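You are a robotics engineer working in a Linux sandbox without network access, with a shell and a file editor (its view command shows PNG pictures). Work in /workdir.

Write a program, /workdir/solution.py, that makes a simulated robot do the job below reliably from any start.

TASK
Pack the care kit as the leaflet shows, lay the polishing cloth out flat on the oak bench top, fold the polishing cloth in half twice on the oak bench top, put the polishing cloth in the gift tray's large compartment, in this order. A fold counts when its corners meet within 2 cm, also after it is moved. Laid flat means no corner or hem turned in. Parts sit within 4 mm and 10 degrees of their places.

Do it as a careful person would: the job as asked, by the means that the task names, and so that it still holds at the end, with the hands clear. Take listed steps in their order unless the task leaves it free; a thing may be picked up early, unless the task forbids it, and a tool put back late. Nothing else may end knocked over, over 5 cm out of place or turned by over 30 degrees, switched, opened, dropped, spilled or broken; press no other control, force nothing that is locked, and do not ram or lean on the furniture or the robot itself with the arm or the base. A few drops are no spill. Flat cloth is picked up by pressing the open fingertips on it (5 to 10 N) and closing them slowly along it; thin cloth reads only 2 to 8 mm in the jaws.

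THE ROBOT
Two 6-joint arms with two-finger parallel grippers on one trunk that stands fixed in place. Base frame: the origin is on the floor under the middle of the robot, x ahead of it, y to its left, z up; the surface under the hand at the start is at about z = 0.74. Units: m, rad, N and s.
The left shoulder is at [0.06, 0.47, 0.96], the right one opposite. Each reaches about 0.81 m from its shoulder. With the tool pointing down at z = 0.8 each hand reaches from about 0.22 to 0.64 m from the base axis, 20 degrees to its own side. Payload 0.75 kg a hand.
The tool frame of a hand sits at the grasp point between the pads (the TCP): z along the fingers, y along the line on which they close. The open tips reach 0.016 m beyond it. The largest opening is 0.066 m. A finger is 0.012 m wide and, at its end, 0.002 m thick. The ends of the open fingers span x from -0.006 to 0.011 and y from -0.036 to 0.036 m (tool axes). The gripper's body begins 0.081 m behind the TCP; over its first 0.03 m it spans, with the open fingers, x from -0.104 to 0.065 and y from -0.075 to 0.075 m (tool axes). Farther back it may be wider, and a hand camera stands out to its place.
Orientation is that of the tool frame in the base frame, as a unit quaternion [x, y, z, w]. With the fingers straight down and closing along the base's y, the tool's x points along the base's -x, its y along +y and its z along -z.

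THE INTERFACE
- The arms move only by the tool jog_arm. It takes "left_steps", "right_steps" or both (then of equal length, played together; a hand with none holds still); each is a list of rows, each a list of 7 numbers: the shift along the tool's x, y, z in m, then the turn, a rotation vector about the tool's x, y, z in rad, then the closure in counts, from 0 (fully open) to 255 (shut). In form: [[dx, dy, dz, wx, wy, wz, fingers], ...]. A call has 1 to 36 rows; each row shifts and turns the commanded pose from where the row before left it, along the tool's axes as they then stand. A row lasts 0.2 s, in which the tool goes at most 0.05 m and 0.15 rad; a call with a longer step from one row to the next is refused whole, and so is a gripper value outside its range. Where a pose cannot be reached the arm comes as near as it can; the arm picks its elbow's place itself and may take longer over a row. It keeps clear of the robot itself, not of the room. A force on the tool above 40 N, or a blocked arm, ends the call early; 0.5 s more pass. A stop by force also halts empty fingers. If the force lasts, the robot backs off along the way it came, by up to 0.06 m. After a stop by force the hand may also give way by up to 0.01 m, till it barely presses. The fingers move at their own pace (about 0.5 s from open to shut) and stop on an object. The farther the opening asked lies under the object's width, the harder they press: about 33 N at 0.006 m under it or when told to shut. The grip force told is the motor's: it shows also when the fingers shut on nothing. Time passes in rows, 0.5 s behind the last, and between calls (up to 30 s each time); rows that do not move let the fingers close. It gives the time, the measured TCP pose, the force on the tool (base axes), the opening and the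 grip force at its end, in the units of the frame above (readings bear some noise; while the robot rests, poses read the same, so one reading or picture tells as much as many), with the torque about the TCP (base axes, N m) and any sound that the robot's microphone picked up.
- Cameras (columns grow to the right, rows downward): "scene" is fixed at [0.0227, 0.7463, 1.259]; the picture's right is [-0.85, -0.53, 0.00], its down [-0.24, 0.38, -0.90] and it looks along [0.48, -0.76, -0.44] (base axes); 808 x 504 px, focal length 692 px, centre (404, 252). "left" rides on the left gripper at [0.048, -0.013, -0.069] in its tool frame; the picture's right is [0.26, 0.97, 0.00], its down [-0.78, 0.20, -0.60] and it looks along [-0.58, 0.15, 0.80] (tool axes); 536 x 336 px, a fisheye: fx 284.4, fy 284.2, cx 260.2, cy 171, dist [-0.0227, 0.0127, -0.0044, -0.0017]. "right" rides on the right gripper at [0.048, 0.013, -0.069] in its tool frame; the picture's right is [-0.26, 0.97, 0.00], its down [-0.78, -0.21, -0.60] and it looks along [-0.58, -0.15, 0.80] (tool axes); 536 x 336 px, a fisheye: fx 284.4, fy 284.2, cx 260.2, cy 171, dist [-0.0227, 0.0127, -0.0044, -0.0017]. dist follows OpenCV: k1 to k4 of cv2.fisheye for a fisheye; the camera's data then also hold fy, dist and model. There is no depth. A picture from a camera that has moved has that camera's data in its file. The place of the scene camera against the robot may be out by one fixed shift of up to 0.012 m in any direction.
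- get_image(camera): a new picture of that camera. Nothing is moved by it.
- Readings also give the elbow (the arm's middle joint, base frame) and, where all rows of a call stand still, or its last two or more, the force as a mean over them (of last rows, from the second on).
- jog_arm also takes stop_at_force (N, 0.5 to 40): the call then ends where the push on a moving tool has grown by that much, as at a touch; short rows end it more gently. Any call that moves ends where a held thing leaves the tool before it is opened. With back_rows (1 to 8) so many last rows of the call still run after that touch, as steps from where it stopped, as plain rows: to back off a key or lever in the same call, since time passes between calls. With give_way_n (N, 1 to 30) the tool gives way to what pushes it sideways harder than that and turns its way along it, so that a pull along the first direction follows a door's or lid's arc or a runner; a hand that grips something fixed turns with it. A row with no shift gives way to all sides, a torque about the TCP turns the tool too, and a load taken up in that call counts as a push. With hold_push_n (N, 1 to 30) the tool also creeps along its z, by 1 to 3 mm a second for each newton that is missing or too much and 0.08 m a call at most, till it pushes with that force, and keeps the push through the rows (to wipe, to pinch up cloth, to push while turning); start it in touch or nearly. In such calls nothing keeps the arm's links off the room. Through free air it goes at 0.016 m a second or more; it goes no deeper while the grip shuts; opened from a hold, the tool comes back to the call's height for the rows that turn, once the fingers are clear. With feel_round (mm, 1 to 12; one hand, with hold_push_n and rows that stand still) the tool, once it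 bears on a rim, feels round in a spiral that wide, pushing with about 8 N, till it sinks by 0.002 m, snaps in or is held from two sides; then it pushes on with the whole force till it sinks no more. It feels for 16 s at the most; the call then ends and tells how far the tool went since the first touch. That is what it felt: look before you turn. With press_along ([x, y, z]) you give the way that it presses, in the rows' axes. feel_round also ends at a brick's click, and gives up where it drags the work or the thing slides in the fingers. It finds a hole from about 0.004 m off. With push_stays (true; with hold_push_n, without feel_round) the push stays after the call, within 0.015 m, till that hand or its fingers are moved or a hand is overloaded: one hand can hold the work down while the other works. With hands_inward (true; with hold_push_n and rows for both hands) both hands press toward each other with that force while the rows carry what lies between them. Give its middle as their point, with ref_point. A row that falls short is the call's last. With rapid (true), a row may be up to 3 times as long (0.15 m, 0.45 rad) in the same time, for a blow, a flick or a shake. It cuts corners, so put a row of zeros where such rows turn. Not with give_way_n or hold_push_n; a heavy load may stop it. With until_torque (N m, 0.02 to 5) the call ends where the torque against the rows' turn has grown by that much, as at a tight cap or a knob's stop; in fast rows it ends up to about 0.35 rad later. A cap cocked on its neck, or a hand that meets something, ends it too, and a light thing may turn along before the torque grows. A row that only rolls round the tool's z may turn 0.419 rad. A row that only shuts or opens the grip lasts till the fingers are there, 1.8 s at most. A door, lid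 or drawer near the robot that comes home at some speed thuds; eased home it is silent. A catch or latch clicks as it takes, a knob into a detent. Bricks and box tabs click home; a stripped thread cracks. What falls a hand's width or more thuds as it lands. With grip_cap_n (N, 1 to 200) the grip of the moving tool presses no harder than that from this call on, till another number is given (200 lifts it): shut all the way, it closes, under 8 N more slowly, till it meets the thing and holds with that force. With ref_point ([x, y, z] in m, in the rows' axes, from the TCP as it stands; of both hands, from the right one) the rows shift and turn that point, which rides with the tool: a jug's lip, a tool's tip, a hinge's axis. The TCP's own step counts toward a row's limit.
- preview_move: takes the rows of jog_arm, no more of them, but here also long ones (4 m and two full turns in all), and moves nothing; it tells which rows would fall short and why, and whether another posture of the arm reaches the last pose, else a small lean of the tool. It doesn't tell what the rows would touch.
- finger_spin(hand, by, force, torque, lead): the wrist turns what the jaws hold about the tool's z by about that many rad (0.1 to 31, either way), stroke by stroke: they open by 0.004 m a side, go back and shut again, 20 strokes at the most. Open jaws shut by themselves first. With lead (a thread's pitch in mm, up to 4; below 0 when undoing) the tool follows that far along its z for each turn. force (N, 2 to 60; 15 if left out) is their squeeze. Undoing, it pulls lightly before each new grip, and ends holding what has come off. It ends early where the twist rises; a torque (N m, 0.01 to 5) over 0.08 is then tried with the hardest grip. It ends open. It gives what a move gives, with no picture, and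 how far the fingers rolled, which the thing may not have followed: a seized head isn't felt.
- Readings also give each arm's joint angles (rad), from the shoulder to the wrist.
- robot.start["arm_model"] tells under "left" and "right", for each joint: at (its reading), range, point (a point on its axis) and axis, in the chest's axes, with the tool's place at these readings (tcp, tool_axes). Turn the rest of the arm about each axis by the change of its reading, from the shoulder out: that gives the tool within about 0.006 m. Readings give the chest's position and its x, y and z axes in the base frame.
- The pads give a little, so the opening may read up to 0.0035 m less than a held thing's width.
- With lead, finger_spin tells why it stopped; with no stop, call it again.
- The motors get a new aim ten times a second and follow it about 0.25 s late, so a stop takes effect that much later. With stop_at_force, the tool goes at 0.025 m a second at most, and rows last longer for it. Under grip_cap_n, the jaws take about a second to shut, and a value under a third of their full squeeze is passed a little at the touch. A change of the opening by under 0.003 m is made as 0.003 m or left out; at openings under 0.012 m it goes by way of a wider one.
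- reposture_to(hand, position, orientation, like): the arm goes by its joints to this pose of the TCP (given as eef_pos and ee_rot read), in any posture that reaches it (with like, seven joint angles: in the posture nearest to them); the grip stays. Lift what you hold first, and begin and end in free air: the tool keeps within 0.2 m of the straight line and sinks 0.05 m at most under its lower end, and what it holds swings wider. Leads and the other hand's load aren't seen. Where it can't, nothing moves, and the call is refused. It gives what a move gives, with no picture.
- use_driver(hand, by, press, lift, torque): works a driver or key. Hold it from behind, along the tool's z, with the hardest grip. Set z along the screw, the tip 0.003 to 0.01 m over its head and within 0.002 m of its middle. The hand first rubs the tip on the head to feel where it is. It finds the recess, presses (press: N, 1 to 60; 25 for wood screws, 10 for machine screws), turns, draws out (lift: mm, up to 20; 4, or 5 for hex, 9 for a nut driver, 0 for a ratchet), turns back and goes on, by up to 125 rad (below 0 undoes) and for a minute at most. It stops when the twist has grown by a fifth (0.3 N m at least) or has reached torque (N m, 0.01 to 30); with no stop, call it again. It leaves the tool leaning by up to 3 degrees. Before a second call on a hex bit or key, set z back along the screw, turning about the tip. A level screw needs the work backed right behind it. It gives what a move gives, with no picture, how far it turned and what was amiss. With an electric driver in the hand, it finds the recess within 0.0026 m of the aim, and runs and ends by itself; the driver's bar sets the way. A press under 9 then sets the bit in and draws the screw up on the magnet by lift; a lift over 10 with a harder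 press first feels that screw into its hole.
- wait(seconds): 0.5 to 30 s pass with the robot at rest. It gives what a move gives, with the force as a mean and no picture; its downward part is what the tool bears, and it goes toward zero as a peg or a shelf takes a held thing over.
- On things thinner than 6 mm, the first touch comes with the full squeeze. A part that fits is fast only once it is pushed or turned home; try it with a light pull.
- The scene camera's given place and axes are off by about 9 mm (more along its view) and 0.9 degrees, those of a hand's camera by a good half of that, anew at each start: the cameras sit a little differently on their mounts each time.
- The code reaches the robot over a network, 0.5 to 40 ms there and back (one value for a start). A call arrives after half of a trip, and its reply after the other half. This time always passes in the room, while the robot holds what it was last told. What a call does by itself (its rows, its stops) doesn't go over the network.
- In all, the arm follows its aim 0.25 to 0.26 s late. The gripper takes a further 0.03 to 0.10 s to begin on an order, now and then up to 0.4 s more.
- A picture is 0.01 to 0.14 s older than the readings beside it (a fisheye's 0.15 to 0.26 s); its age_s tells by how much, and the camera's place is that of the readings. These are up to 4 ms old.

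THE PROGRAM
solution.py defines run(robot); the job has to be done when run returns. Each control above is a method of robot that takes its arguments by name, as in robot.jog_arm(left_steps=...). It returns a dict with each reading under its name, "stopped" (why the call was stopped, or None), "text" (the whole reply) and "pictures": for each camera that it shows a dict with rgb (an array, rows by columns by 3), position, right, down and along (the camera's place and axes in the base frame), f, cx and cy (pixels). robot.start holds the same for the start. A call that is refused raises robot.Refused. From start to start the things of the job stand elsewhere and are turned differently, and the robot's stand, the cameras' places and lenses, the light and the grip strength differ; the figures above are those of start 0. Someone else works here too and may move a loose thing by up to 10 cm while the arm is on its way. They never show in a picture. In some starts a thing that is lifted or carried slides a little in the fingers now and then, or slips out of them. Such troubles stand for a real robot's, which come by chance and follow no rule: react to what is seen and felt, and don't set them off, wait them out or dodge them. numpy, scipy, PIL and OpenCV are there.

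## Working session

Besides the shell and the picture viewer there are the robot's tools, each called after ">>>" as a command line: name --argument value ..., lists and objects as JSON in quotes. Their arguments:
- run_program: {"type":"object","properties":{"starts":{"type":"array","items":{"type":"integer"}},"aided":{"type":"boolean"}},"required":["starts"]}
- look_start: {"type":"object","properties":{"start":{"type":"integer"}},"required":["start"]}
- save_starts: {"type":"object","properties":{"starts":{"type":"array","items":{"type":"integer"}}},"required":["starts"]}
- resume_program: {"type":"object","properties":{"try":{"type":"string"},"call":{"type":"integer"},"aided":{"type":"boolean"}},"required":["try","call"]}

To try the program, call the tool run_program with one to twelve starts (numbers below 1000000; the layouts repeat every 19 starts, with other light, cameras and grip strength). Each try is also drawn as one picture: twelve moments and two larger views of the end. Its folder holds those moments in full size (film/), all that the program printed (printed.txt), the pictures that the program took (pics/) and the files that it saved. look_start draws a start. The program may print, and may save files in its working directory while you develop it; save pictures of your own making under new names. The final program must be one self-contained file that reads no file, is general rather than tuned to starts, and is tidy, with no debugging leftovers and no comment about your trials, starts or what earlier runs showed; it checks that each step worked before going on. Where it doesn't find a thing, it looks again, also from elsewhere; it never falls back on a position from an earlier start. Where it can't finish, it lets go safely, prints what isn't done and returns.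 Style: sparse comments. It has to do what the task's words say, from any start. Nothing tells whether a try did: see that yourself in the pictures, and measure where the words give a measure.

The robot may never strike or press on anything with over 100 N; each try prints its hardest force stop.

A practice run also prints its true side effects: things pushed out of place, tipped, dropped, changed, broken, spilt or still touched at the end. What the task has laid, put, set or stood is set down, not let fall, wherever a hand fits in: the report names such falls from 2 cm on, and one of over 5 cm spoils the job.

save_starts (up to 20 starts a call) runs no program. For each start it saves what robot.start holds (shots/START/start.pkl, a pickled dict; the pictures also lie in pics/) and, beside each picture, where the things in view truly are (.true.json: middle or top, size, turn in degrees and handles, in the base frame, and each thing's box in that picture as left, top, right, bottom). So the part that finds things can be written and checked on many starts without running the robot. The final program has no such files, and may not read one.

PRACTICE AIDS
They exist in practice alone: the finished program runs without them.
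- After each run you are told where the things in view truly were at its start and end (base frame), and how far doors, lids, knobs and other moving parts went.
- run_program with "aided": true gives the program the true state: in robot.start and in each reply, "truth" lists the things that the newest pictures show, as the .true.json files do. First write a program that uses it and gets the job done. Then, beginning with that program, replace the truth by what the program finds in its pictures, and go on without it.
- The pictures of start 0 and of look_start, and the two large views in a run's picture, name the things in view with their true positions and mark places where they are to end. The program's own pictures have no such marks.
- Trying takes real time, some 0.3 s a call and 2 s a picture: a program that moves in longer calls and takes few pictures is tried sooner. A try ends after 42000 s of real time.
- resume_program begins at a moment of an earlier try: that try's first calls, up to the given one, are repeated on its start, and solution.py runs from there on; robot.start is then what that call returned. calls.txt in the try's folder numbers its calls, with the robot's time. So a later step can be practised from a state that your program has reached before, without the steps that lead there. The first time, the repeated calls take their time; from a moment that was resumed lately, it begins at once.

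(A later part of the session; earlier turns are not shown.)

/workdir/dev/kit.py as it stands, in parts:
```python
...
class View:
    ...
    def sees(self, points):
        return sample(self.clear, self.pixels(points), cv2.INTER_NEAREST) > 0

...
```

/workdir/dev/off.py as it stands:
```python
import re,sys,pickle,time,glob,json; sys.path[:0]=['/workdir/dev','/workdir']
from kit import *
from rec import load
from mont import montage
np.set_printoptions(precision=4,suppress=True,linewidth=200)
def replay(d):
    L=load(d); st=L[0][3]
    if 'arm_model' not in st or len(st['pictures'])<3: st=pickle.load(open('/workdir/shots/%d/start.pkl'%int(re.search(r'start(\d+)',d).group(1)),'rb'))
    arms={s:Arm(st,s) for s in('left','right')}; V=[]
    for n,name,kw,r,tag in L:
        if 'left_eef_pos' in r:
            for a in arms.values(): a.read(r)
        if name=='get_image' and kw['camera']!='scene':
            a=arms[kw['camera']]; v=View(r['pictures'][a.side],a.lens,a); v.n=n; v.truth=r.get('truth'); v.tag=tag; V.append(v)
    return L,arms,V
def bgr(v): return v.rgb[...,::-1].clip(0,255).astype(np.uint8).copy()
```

View /workdir/tmp/m.png

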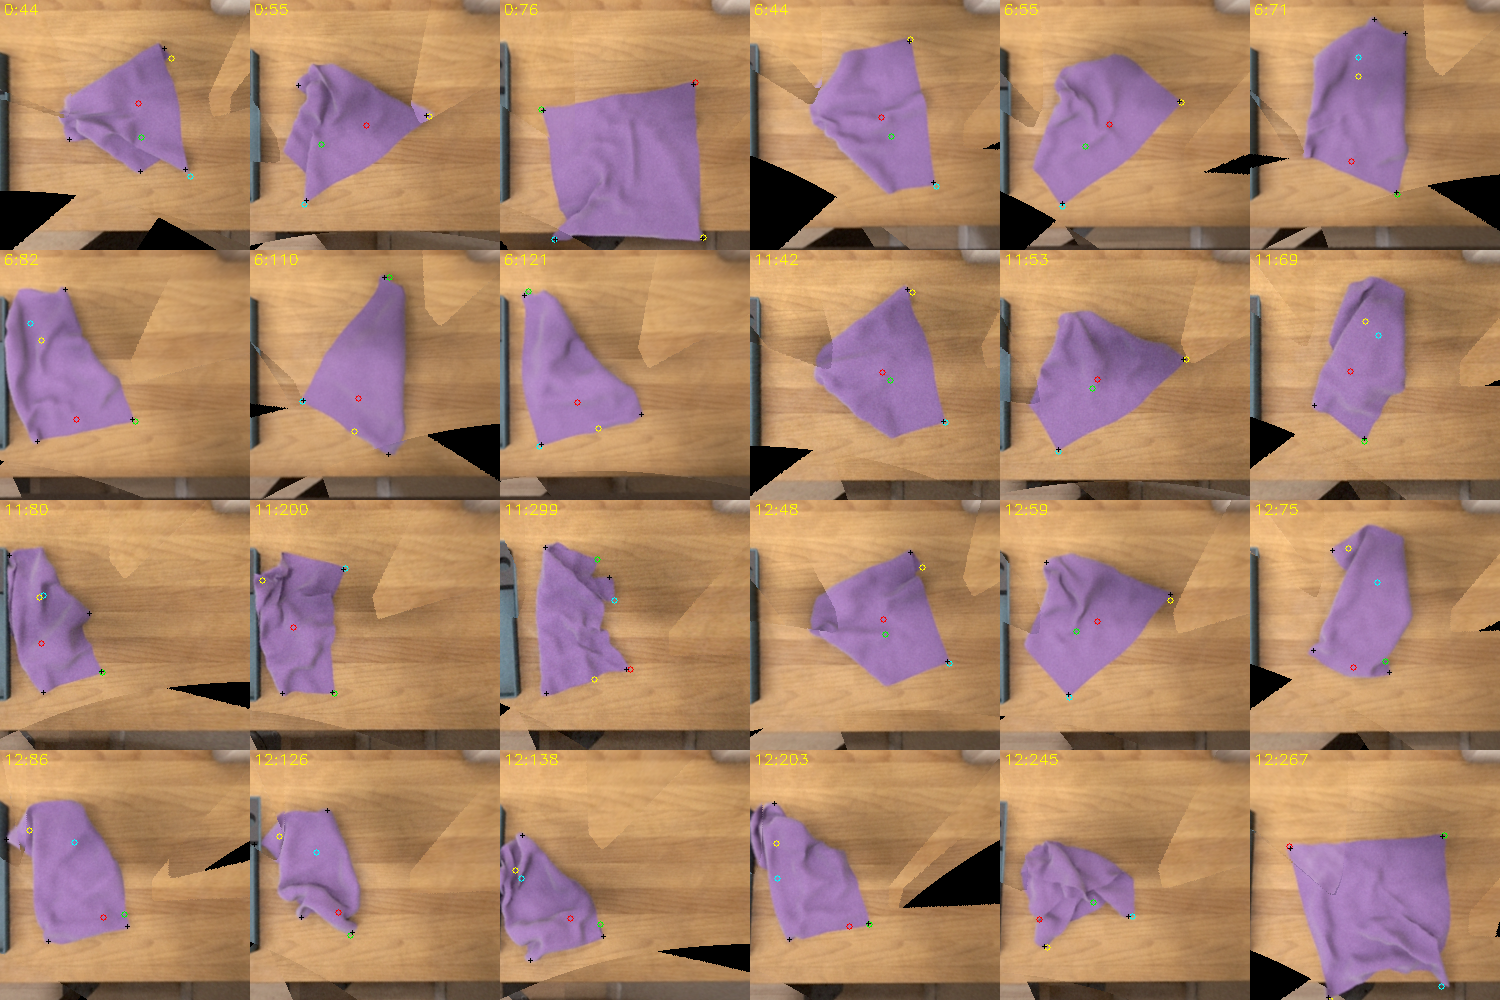

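```bash
cd /workdir
python3 dev/sees.py 5 045_6:715,748,815:1 045_11:542,600,632,667,825,850:1 045_12:326:1
```

```text
(no output)
```

View /workdir/tmp/m.png

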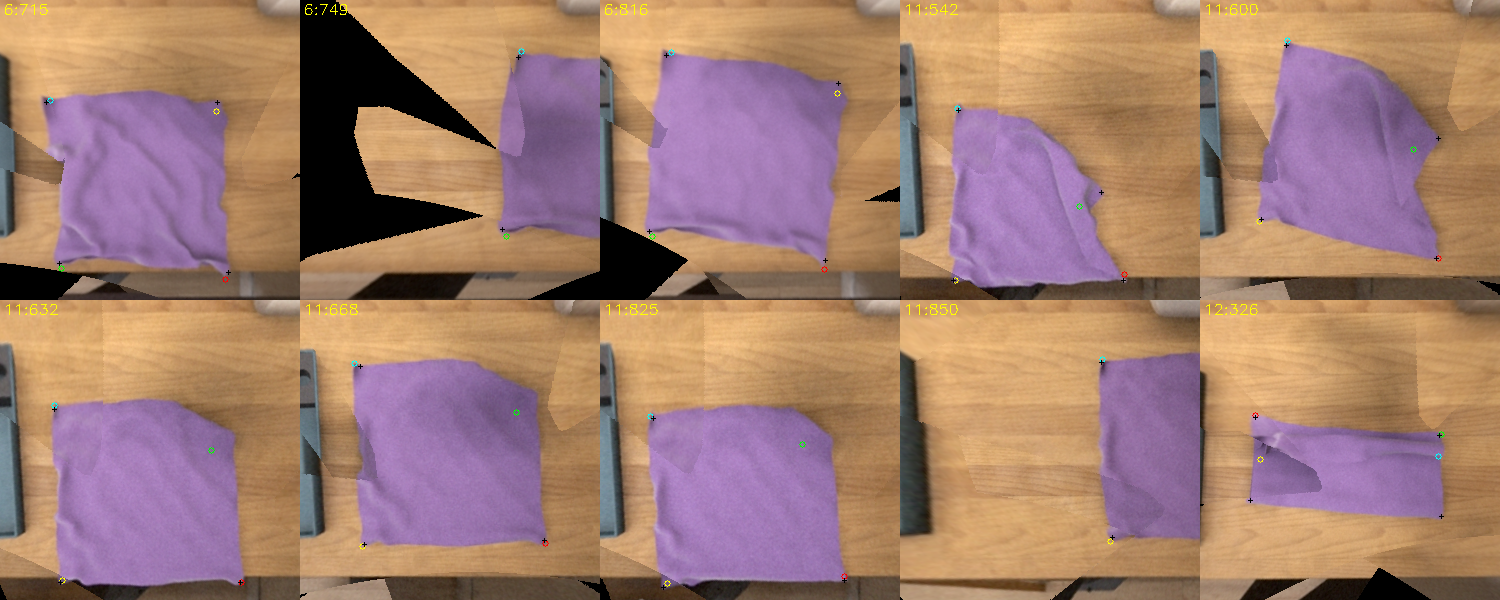

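```bash
cd /workdir && wc -l src/*.py dev/*.py
```

```text
   160 src/a_geom.py
   178 src/b_view.py
   158 src/c_arm.py
   146 src/d_rig.py
   155 src/e_tray.py
    68 src/f_survey.py
    94 src/g_bench.py
   128 src/k_outline.py
   473 src/l_folder.py
    62 dev/ba1.py
    53 dev/ba2.py
    17 dev/c1.py
    21 dev/cache.py
    17 dev/collect.py
    21 dev/common.py
   133 dev/common_old.py
    24 dev/dry.py
    16 dev/ed.py
    15 dev/f1.py
    55 dev/f2.py
    14 dev/h1.py
  1560 dev/kit.py
    29 dev/lag.py
    12 dev/m1.py
    16 dev/m2.py
    10 dev/m3.py
     5 dev/m4.py
     4 dev/m5.py
    12 dev/m6.py
    18 dev/o1.py
    16 dev/off.py
    10 dev/reach.py
    27 dev/rec.py
    25 dev/sees.py
    42 dev/stub.py
    16 dev/t1.py
    12 dev/t2.py
    98 dev/tracer.py
    18 dev/x2.py
    18 dev/x3.py
    14 dev/x_cloth.py
  3970 total
```

```bash
cd /workdir && cat src/a_geom.py src/b_view.py src/c_arm.py
```

```text
"""Pack the care kit, then spread the polishing cloth, fold it twice and put it in the tray."""
import contextlib
import copy
import functools
import itertools
import math

import cv2
import numpy as np
from scipy import ndimage
from scipy.optimize import least_squares
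from scipy.spatial.transform import Rotation

UP = np.array([0.0, 0.0, 1.0])
BENCH_Z = 0.74
OPEN = 0.066
TIP = 0.016


def unit(v):
    v = np.asarray(v, float)
    return v / np.maximum(np.linalg.norm(v, axis=-1, keepdims=True), 1e-12)


def norm(v):
    return float(np.linalg.norm(v))


def wrap(a):
    return (a + math.pi) % (2 * math.pi) - math.pi


def rot(v):
    return cv2.Rodrigues(np.asarray(v, float))[0]


def rotvec(R):
    return Rotation.from_matrix(R).as_rotvec()


def rx(a):
    c, s = math.cos(a), math.sin(a)
    return np.array([[1, 0, 0], [0, c, -s], [0, s, c]])


def ry(a):
    c, s = math.cos(a), math.sin(a)
    return np.array([[c, 0, s], [0, 1, 0], [-s, 0, c]])


def rz(a):
    c, s = math.cos(a), math.sin(a)
    return np.array([[c, -s, 0], [s, c, 0], [0, 0, 1]])


def heading(a):
    return np.array([math.cos(a), math.sin(a), 0.0])


def bearing(v):
    return math.atan2(v[1], v[0])


def at(xy, z):
    return np.array([xy[0], xy[1], z], float)


def angle(a, b):
    return math.acos(float(np.clip(unit(a) @ unit(b), -1, 1)))


def swing(a, b):
    """The smallest rotation that takes direction a to direction b."""
    return rot(unit(np.cross(a, b)) * angle(a, b))


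def downward(yaw, lean=0.0, toward=None):
    """Fingers down, camera looking along yaw, the fingers leant to point toward a bearing."""
    toward = yaw if toward is None else toward
    return rot(np.cross(heading(toward), UP) * lean) @ rz(yaw) @ np.diag([-1.0, 1.0, -1.0])


def blend(R0, R1, share):
    return R0 @ rot(rotvec(R0.T @ R1) * share)


class Solid:
    """A box, rounded about its z axis by a radius; with no width of its own it is a cylinder."""

    def __init__(self, centre, R, half, radius=0.0):
        self.centre, self.R, self.half, self.radius = np.array(centre, float), R, np.array(half, float), radius

    def gaps(self, points):
        x, y, z = (np.abs((points - self.centre) @ self.R) - self.half).T
        side = np.hypot(np.maximum(x, 0), np.maximum(y, 0)) + np.minimum(np.maximum(x, y), 0) - self.radius
        return np.hypot(np.maximum(side, 0), np.maximum(z, 0)) + np.minimum(np.maximum(side, z), 0)


def walls(centre, yaw, half, height, thickness):
    """The four walls of an open box on the bench."""
    return [Solid(at(centre, BENCH_Z + height / 2) + heading(yaw + k * math.pi / 2) * (half[k % 2] - thickness / 2),
                  rz(yaw + k * math.pi / 2), (thickness / 2, half[1 - k % 2], height / 2)) for k in range(4)]


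class Chain:
    """Kinematics of one arm: waist, shoulder, elbow, forearm roll, wrist pitch, wrist roll."""
    TOOL = np.array([[0.0, 0, 1], [0, 1, 0], [-1, 0, 0]])
    USED = [0, 1, 3, 4, 5, 6]

    def __init__(self, model, chest):
        pts = np.array(model["point"])
        s = math.copysign(1.0, model["axis"][0][2])
        self.sign = np.array([s, 1, 1, s, 1, s])
        self.limits = np.array(model["range"])[self.USED]
        self.shoulder = pts[1] + chest
        self.upper, self.fore = norm(pts[3] - pts[1]), norm(pts[5] - pts[3])
        self.span = self.upper + self.fore - 0.003
        self.hand = norm(np.array(model["tcp"]) - pts[5])
        self.crook = angle(pts[3] - pts[1], UP) - model["at"][1]

    def joints(self, reading):
        return np.array(reading)[self.USED] * self.sign

    def links(self, q):
        """Points on the joints' axes, the axes, and the tool's pose."""
        waist = rz(q[0])
        elbow = self.shoulder + self.upper * (waist @ ry(q[1] + self.crook))[:, 2]
        fore = waist @ ry(q[1] + q[2] - math.pi / 2) @ rx(q[3])
        wrist = elbow + self.fore * fore[:, 0]
        R = fore @ ry(q[4]) @ rx(q[5]) @ self.TOOL
        points = np.array([self.shoulder, self.shoulder, elbow, wrist, wrist, wrist])
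        axes = np.array([UP, waist[:, 1], waist[:, 1], fore[:, 0], fore[:, 1], R[:, 2]])
        return points, axes, wrist + self.hand * R[:, 2], R

    def pose(self, q):
        return self.links(q)[2:]

    def jacobian(self, q):
        points, axes, p, _ = self.links(q)
        return np.vstack([np.cross(axes, p - points).T, axes.T])

    def solve(self, p, R, near=None, slack=0.0):
        """Joint angles for a tool pose, or None where it is out of reach."""
        w = p - self.hand * R[:, 2] - self.shoulder
        d, a, b = norm(w), self.upper, self.fore
        if not 0.12 < d < self.span - slack:
            return None
        q0 = bearing(w)
        first = math.atan2(math.hypot(w[0], w[1]), w[2]) - math.acos((a * a + d * d - b * b) / (2 * a * d))
        second = first + math.pi - math.acos((a * a + b * b - d * d) / (2 * a * b))
        q1 = first - self.crook
        M = (rz(q0) @ ry(second - math.pi / 2)).T @ R @ self.TOOL.T
        pitch = math.acos(max(-1.0, min(1.0, M[0, 0])))
        roll, spin = math.atan2(M[1, 0], -M[2, 0]), math.atan2(M[0, 1], M[0, 2])
        options = [np.array([q0, q1, second - q1, roll, pitch, spin]),
                   np.array([q0, q1, second - q1, wrap(roll + math.pi), -pitch, wrap(spin + math.pi)])]
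        q = min(options, key=lambda o: abs(o[3] - (0.0 if near is None else near[3])))
        margin = 0.02 + 5 * slack
        inside = np.all(q > self.limits[:, 0] + margin) and np.all(q < self.limits[:, 1] - margin)
        return q if inside else None


class Lens:
    """Maps between pixels and directions in a camera's axes."""

    def __init__(self, picture):
        self.f = np.array([picture["f"], picture.get("fy", picture["f"])], float)
        self.centre = np.array([picture["cx"], picture["cy"]], float)
        self.dist = np.array(picture["dist"], float) if picture.get("model") == "fisheye" else None
        self.shape = np.shape(picture["rgb"])[:2]
        self.grid = self.rays(np.dstack(np.meshgrid(np.arange(self.shape[1]), np.arange(self.shape[0]))))

    def stretch(self, theta):
        t, k = np.minimum(theta, 1.3) ** 2, self.dist
        return 1 + t * (k[0] + t * (k[1] + t * (k[2] + t * k[3])))

    def pixels(self, points):
        if self.dist is None:
            return points[..., :2] / np.maximum(points[..., 2:], 1e-3) * self.f + self.centre
        r = np.maximum(np.hypot(points[..., 0], points[..., 1]), 1e-9)
        theta = np.arctan2(r, points[..., 2])
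        return points[..., :2] * (theta * self.stretch(theta) / r)[..., None] * self.f + self.centre

    def rays(self, pixels):
        m = (np.asarray(pixels, float) - self.centre) / self.f
        r = np.maximum(np.linalg.norm(m, axis=-1, keepdims=True), 1e-9)
        theta = np.arctan(r) if self.dist is None else r
        if self.dist is not None:
            for _ in range(6):
                theta = r / self.stretch(theta)
        return np.concatenate([m / r * np.sin(theta), np.cos(theta)], -1)


def sample(image, uv, mode=cv2.INTER_LINEAR):
    """The image's values at any array of pixel places."""
    flat = np.asarray(uv, np.float32).reshape(-1, 2)
    padded = np.vstack([flat, np.zeros((1024 - len(flat) % 1024, 2), np.float32)])
    values = cv2.remap(image, padded.reshape(-1, 1024, 2), None, mode)
    return values.reshape((-1,) + image.shape[2:])[:len(flat)].reshape(np.shape(uv)[:-1] + image.shape[2:])


def is_wood(c):
    r, g, b = c[..., 0], c[..., 1], c[..., 2]
    return (r > 1.65 * b) & (g > 0.56 * r) & (g < 0.86 * r) & (g > 1.2 * b) & (r > 55)


def is_tray(c):
    r, g, b = c[..., 0], c[..., 1], c[..., 2]
    return (b > 1.15 * r + 3) & (b > 1.0 * g) & (b < 1.4 * g) & (g > 1.1 * r) & (r > 0.42 * b)


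def finger_section(width, side, depth):
    """The corners of a finger's cross-section at a depth from its tip, in tool axes."""
    near, far = 0.0084 + 0.208 * depth, -0.0013 - 0.345 * depth
    inner, outer = width / 2 - 0.0004 + 0.095 * depth, width / 2 + 0.0013 + 0.4 * depth
    return np.array([[x, side * y, TIP - depth] for x in (near, far) for y in (inner, outer)])


def finger_edges(width):
    """Points, directions and outward normals along the fingers' outline as their camera sees it."""
    rows = []
    for side in (-1, 1):
        tip, back = finger_section(width, side, 0.0), finger_section(width, side, 0.03)
        for a, b, out, count in ((tip[1], back[1], [1, side, 0], 14), (tip[2], back[2], [-0.3, -side, 0], 14),
                                 (tip[0], tip[2], [0, -side, 0.3], 6)):
            rows += [(a + (b - a) * t, b - a, out) for t in np.linspace(0.12, 0.88, count)]
    return tuple(np.array(rows, float).transpose(1, 0, 2))


class View:
    """A picture with the best known pose of the camera that took it."""

    def __init__(self, picture, lens, arm=None):
        self.lens, self.arm = lens, arm
        self.rgb = np.asarray(picture["rgb"], np.float32)
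        if arm is None:
            self.c = np.array(picture["position"], float)
            self.R = np.column_stack([picture[k] for k in ("right", "down", "along")])
            self.rgb = self.rgb * self.gains(np.ones(3, np.float32))
            self.clear = np.ones(lens.shape, np.uint8)
        else:
            self.q, self.width = arm.q.copy(), arm.width
            arm.gains = self.gains(arm.gains)
            self.rgb = self.rgb * arm.gains
            self.update()

    def gains(self, before):
        """Channel gains that give the bench its usual colour."""
        coarse = self.rgb[::4, ::4]
        wood = coarse[is_wood(coarse * before) & (coarse[..., 0] > 90)]
        if len(wood) < 400:
            return before
        level = np.percentile(wood[:, 0], 70)
        return (np.array([175, 125, 76]) / np.median(wood / wood[:, :1], 0) / level).astype(np.float32)

    def update(self):
        self.c, self.R = self.arm.camera(self.q)
        self.clear = self.arm.clear_pixels(self.width)

    def pixels(self, points, pose=None):
        c, R = pose or (self.c, self.R)
        return self.lens.pixels((np.asarray(points) - c) @ R)

    def rays(self, uv):
        return self.lens.rays(uv) @ self.R.T

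    def on_plane(self, uv, z):
        d = self.rays(uv)
        return self.c + d * ((z - self.c[2]) / np.minimum(d[..., 2:], -0.02))

    def sees(self, points):
        return sample(self.clear, self.pixels(points), cv2.INTER_NEAREST) > 0

    def normals(self, points, along, outward, pose=None):
        uv = self.pixels(points, pose)
        t = unit(self.pixels(points + 1e-4 * unit(along), pose) - uv)
        n = np.stack([-t[..., 1], t[..., 0]], -1)
        out = self.pixels(points + 1e-4 * unit(outward), pose) - uv
        return uv, n * np.sign((out * n).sum(-1, keepdims=True))

    def find_edges(self, uv, n, reach, level, accept, clear=None):
        """Looks along each normal for a rise of `level`; gives which were found, and where."""
        steps = np.arange(-reach - 3, reach + 3.1, 0.5)
        places = uv[:, None] + n[:, None] * steps[:, None]
        colours = sample(self.rgb, places, cv2.INTER_CUBIC)
        free = sample(self.clear if clear is None else clear, places, cv2.INTER_NEAREST) > 0
        values = level(colours)
        rise, steps = values[:, 8:-4] - values[:, 4:-8], steps[6:-6]
        good = accept(colours[:, 1:-11], colours[:, 11:-1], rise) & free[:, 1:-11] & free[:, 11:-1]
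        good &= (rise >= np.roll(rise, 1, 1)) & (rise > np.roll(rise, -1, 1))
        good[:, [0, -1]] = False
        k = np.argmax(good * rise * np.exp(-(steps / reach) ** 2), 1).clip(1, len(steps) - 2)
        i = np.arange(len(k))
        a, b, c = rise[i, k - 1], rise[i, k], rise[i, k + 1]
        shift = steps[k] + 0.25 * (a - c) / np.minimum(a - 2 * b + c, -1e-3)
        return good[i, k], uv + n * shift[:, None]


class Plan:
    """A grid over part of the bench, to lay pictures out on."""

    def __init__(self, low, high, cell):
        self.low, self.cell = np.array(low, float), cell
        self.xy = np.dstack(np.meshgrid(*[np.arange(a, b, cell) for a, b in zip(low, high)]))
        self.shape = self.xy.shape[:2]

    def lay(self, view, z):
        """A view's colours on the plane at height z, and where it sees that plane."""
        uv = view.pixels(np.dstack([self.xy, np.full(self.shape, z)]))
        return sample(view.rgb, uv), sample(view.clear, uv, cv2.INTER_NEAREST) > 0

    def cells(self, points):
        return (np.asarray(points)[..., :2] - self.low) / self.cell

    def places(self, cells):
        return self.low + np.asarray(cells) * self.cell

    def fill(self, polygon):
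        mask = np.zeros(self.shape, np.uint8)
        return cv2.fillPoly(mask, [np.round(self.cells(polygon) * 8).astype(np.int32)], 1, shift=3) > 0


def disc(radius):
    return cv2.getStructuringElement(cv2.MORPH_ELLIPSE, (2 * radius + 1,) * 2)


def morph(mask, operation, radius):
    return cv2.morphologyEx(mask.astype(np.uint8), operation, disc(radius)) > 0


def largest(mask):
    count, labels, stats, _ = cv2.connectedComponentsWithStats(mask.astype(np.uint8))
    return labels == 1 + np.argmax(stats[1:, cv2.CC_STAT_AREA]) if count > 1 else mask > 0


def rectangle(centre, yaw, half):
    signs = np.array([[-1, -1], [1, -1], [1, 1], [-1, 1]])
    return np.asarray(centre)[:2] + (signs * half) @ rz(yaw)[:2, :2].T


class Trouble(Exception):
    """A step cannot go on as planned."""


def shell(low, high, step=0.014):
    """Points on the edges of a box and on its face toward the fingertips."""
    axes = [np.linspace(a, b, math.ceil((b - a) / step) + 1) for a, b in zip(low, high)]
    points = np.array(list(itertools.product(*axes)))
    outer = np.isclose(points, low) | np.isclose(points, high)
    return points[(outer.sum(1) >= 2) | np.isclose(points[:, 2], high[2])]


HAND_BODY = np.vstack([shell((-0.022, -0.075, -0.108), (0.024, 0.075, -0.081)),
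                       shell((-0.104, -0.022, -0.138), (-0.06, 0.022, -0.101)),
                       shell((0.035, -0.025, -0.1), (0.065, 0.025, -0.073)),
                       shell((-0.022, -0.03, -0.2), (0.022, 0.03, -0.125), 0.03)])
HAND_BALLS = np.array([[0, y, z] for y in (-0.055, -0.02, 0.02, 0.055) for z in (-0.095, -0.055)]
                      + [[0, -0.02, -0.012], [0, 0.02, -0.012], [-0.08, 0, -0.118], [-0.04, 0, -0.12],
                         [0.045, 0, -0.085], [0, 0, -0.135], [0, 0, -0.17]])
TIPS = np.array([0.0035, 0.0, TIP])


@functools.lru_cache(maxsize=None)
def finger_points(width):
    depths = (0, 0.006, 0.012, 0.02, 0.028, 0.036, 0.045, 0.055, 0.065, 0.075)
    return np.vstack([finger_section(width, side, d) for side in (-1, 1) for d in depths])


def tip_pose(xy, height, R):
    """The tool's pose with its fingertips at a height over a place on the bench."""
    return at(xy, BENCH_Z + height + 0.005 * abs(R[2, 0])) - R @ TIPS, R


class Arm:
    """One arm and its camera. `errors` holds joint offsets, joint sag, and the camera's shift and turn."""
    SPREAD = np.array([0.03, 0.015, 0.015, 0.06, 0.03, 0.02] + [0.002, 0.002, 0.002] + [0.005] * 3 + [0.006] * 3)
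    LAG = np.array([0.0015, 0.017, 0.007, 0.002, 0.0035, 0.002])

    def __init__(self, start, side):
        self.side = side
        self.chain = Chain(start["arm_model"][side], np.array(start["chest position"]))
        self.outward = math.copysign(1.0, self.chain.shoulder[1])
        self.errors = np.zeros(len(self.SPREAD))
        self.read(start)
        self.rest()
        self.opening, self.load = OPEN, np.zeros((0, 3))
        picture, (p, R) = start["pictures"][side], self.chain.pose(self.q)
        axes = np.column_stack([picture[k] for k in ("right", "down", "along")])
        self.nominal_mount = R.T @ (picture["position"] - p), Rotation.from_matrix(R.T @ axes).as_matrix()
        self.lens, self.gains = Lens(picture), np.ones(3, np.float32)

    def read(self, reply):
        q = self.chain.joints(reply[self.side + "_joint angles"])
        miss = np.array(reply[self.side + "_eef_pos"]) - self.chain.pose(q)[0]
        J = self.chain.jacobian(q)[:3]
        self.q = q + J.T @ np.linalg.solve(J @ J.T + 0.01 * np.eye(3), miss)
        self.width = reply[self.side + "_width"]
        self.force = np.array(reply[self.side + "_ft_force"])

    def rest(self):
        """Takes the measured pose as the commanded one."""
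        self.goal, self.lead, self.command = self.q.copy(), np.zeros(6), self.chain.pose(self.q)

    def offsets(self, q, errors):
        bend = np.array([0, math.sin(q[1] + self.chain.crook), math.sin(q[1] + q[2]) - 1, math.sin(q[3]), 0, 0])
        return errors[:6] + bend * np.r_[0, errors[6:9], 0, 0]

    def pose(self, q=None, errors=None):
        q = self.q if q is None else q
        return self.chain.pose(q + self.offsets(q, self.errors if errors is None else errors))

    def aim(self):
        return self.pose(self.goal)

    def solve(self, p, R, near=None, slack=0.0):
        q = self.chain.solve(p, R, near, slack)
        return None if q is None else q - self.offsets(q, self.errors)

    def leaning(self, p, R, slack=0.012):
        """R, leant away from the shoulder as little as brings the place p into reach."""
        axis = unit(np.cross(at(p - self.chain.shoulder, 0), UP))
        for lean in np.arange(0, 1.3, 0.02):
            leant = rot(axis * lean) @ R
            if self.chain.solve(p, leant, None, slack) is not None:
                return leant
        return R

    def track(self, poses, q=None, pieces=12):
        """Joint angles along straight lines through the poses, or None where the arm cannot follow."""
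        q, track = self.goal if q is None else q, []
        p0, R0 = self.pose(q)
        for p, R in poses:
            turn = rotvec(R0.T @ R)
            for t in np.arange(1, pieces + 1) / pieces:
                before, q = q, self.solve(p0 + t * (p - p0), R0 @ rot(turn * t), q)
                if q is None or np.abs(q - before).max() > 1.2:
                    return None
                track.append(q)
            p0, R0 = p, R
        return track

    def tips(self):
        p, R = self.pose()
        return p + R @ TIPS

    def upright(self, share=1.0):
        """The tool's orientation with a share of its lean taken out."""
        R = self.aim()[1]
        return blend(R, swing(R[:, 2], -UP) @ R, share)

    def balls(self, q):
        """The middles of balls of 0.035 m radius that cover the arm and the hand."""
        points, _, p, R = self.chain.links(q + self.offsets(q, self.errors))
        return np.vstack([np.linspace(points[1], points[2], 6)[2:], np.linspace(points[2], points[3], 9)[1:],
                          p + HAND_BALLS @ R.T])

    def mount(self, errors=None):
        e = self.errors if errors is None else errors
        return self.nominal_mount[0] + e[9:12], rot(e[12:15]) @ self.nominal_mount[1]

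    def camera(self, q, errors=None):
        (p, R), (m, M) = self.pose(q, errors), self.mount(errors)
        return p + R @ m, R @ M

    def clear_pixels(self, width):
        """The part of the hand camera's picture that its own fingers leave free."""
        clear = (self.lens.grid[..., 2] > 0.5).astype(np.uint8)
        clear[[0, -1]] = clear[:, [0, -1]] = 0
        m, M = self.mount()
        for side in (-1, 1):
            tip, middle, back = (finger_section(width, side, d) for d in (0.0, 0.046, 0.075))
            bulge = np.array([[0, 0, 0], [0, side * 0.014, 0]] * 2)
            for solid in (np.vstack([tip, middle]), np.vstack([middle + bulge, back + bulge * 0.3])):
                t = np.linspace(0, 1, 6)[:, None, None, None]
                points = (solid[:, None] * t + solid[None] * (1 - t)).reshape(-1, 3)
                hull = cv2.convexHull(np.round(self.lens.pixels((points - m) @ M)).astype(np.int32))
                cv2.fillConvexPoly(clear, hull, 0)
        return cv2.erode(clear, disc(2))

    def facing(self, target, distance, R, ray=(-0.3, 0.0, 0.95)):
        """The tool's place from which its camera has the target ahead of the fingertips."""
        return np.asarray(target, float) - R @ (unit(ray) * distance + self.mount()[0])

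    def row(self, q, opening):
        """The jog row to joint angles q; it leads each joint by what its friction holds back."""
        change = np.clip(self.lead + 10 * (q - self.goal), -self.LAG, self.LAG) - self.lead
        p0, R0 = self.command
        for share in (1.0, 0.5, 0.2, 0.0):
            p1, R1 = self.chain.pose(q + self.lead + share * change)
            if norm(p1 - p0) < 0.049:
                break
        shift, turn = R0.T @ (p1 - p0), rotvec(R0.T @ R1)
        shift, turn = shift / max(1.0, norm(shift) / 0.0495), turn / max(1.0, norm(turn) / 0.148)
        self.goal, self.lead, self.opening = q, self.lead + share * change, opening
        self.command = p0 + R0 @ shift, R0 @ rot(turn)
        return [*map(float, shift), *map(float, turn), round(255 * (1 - opening / OPEN))]
```

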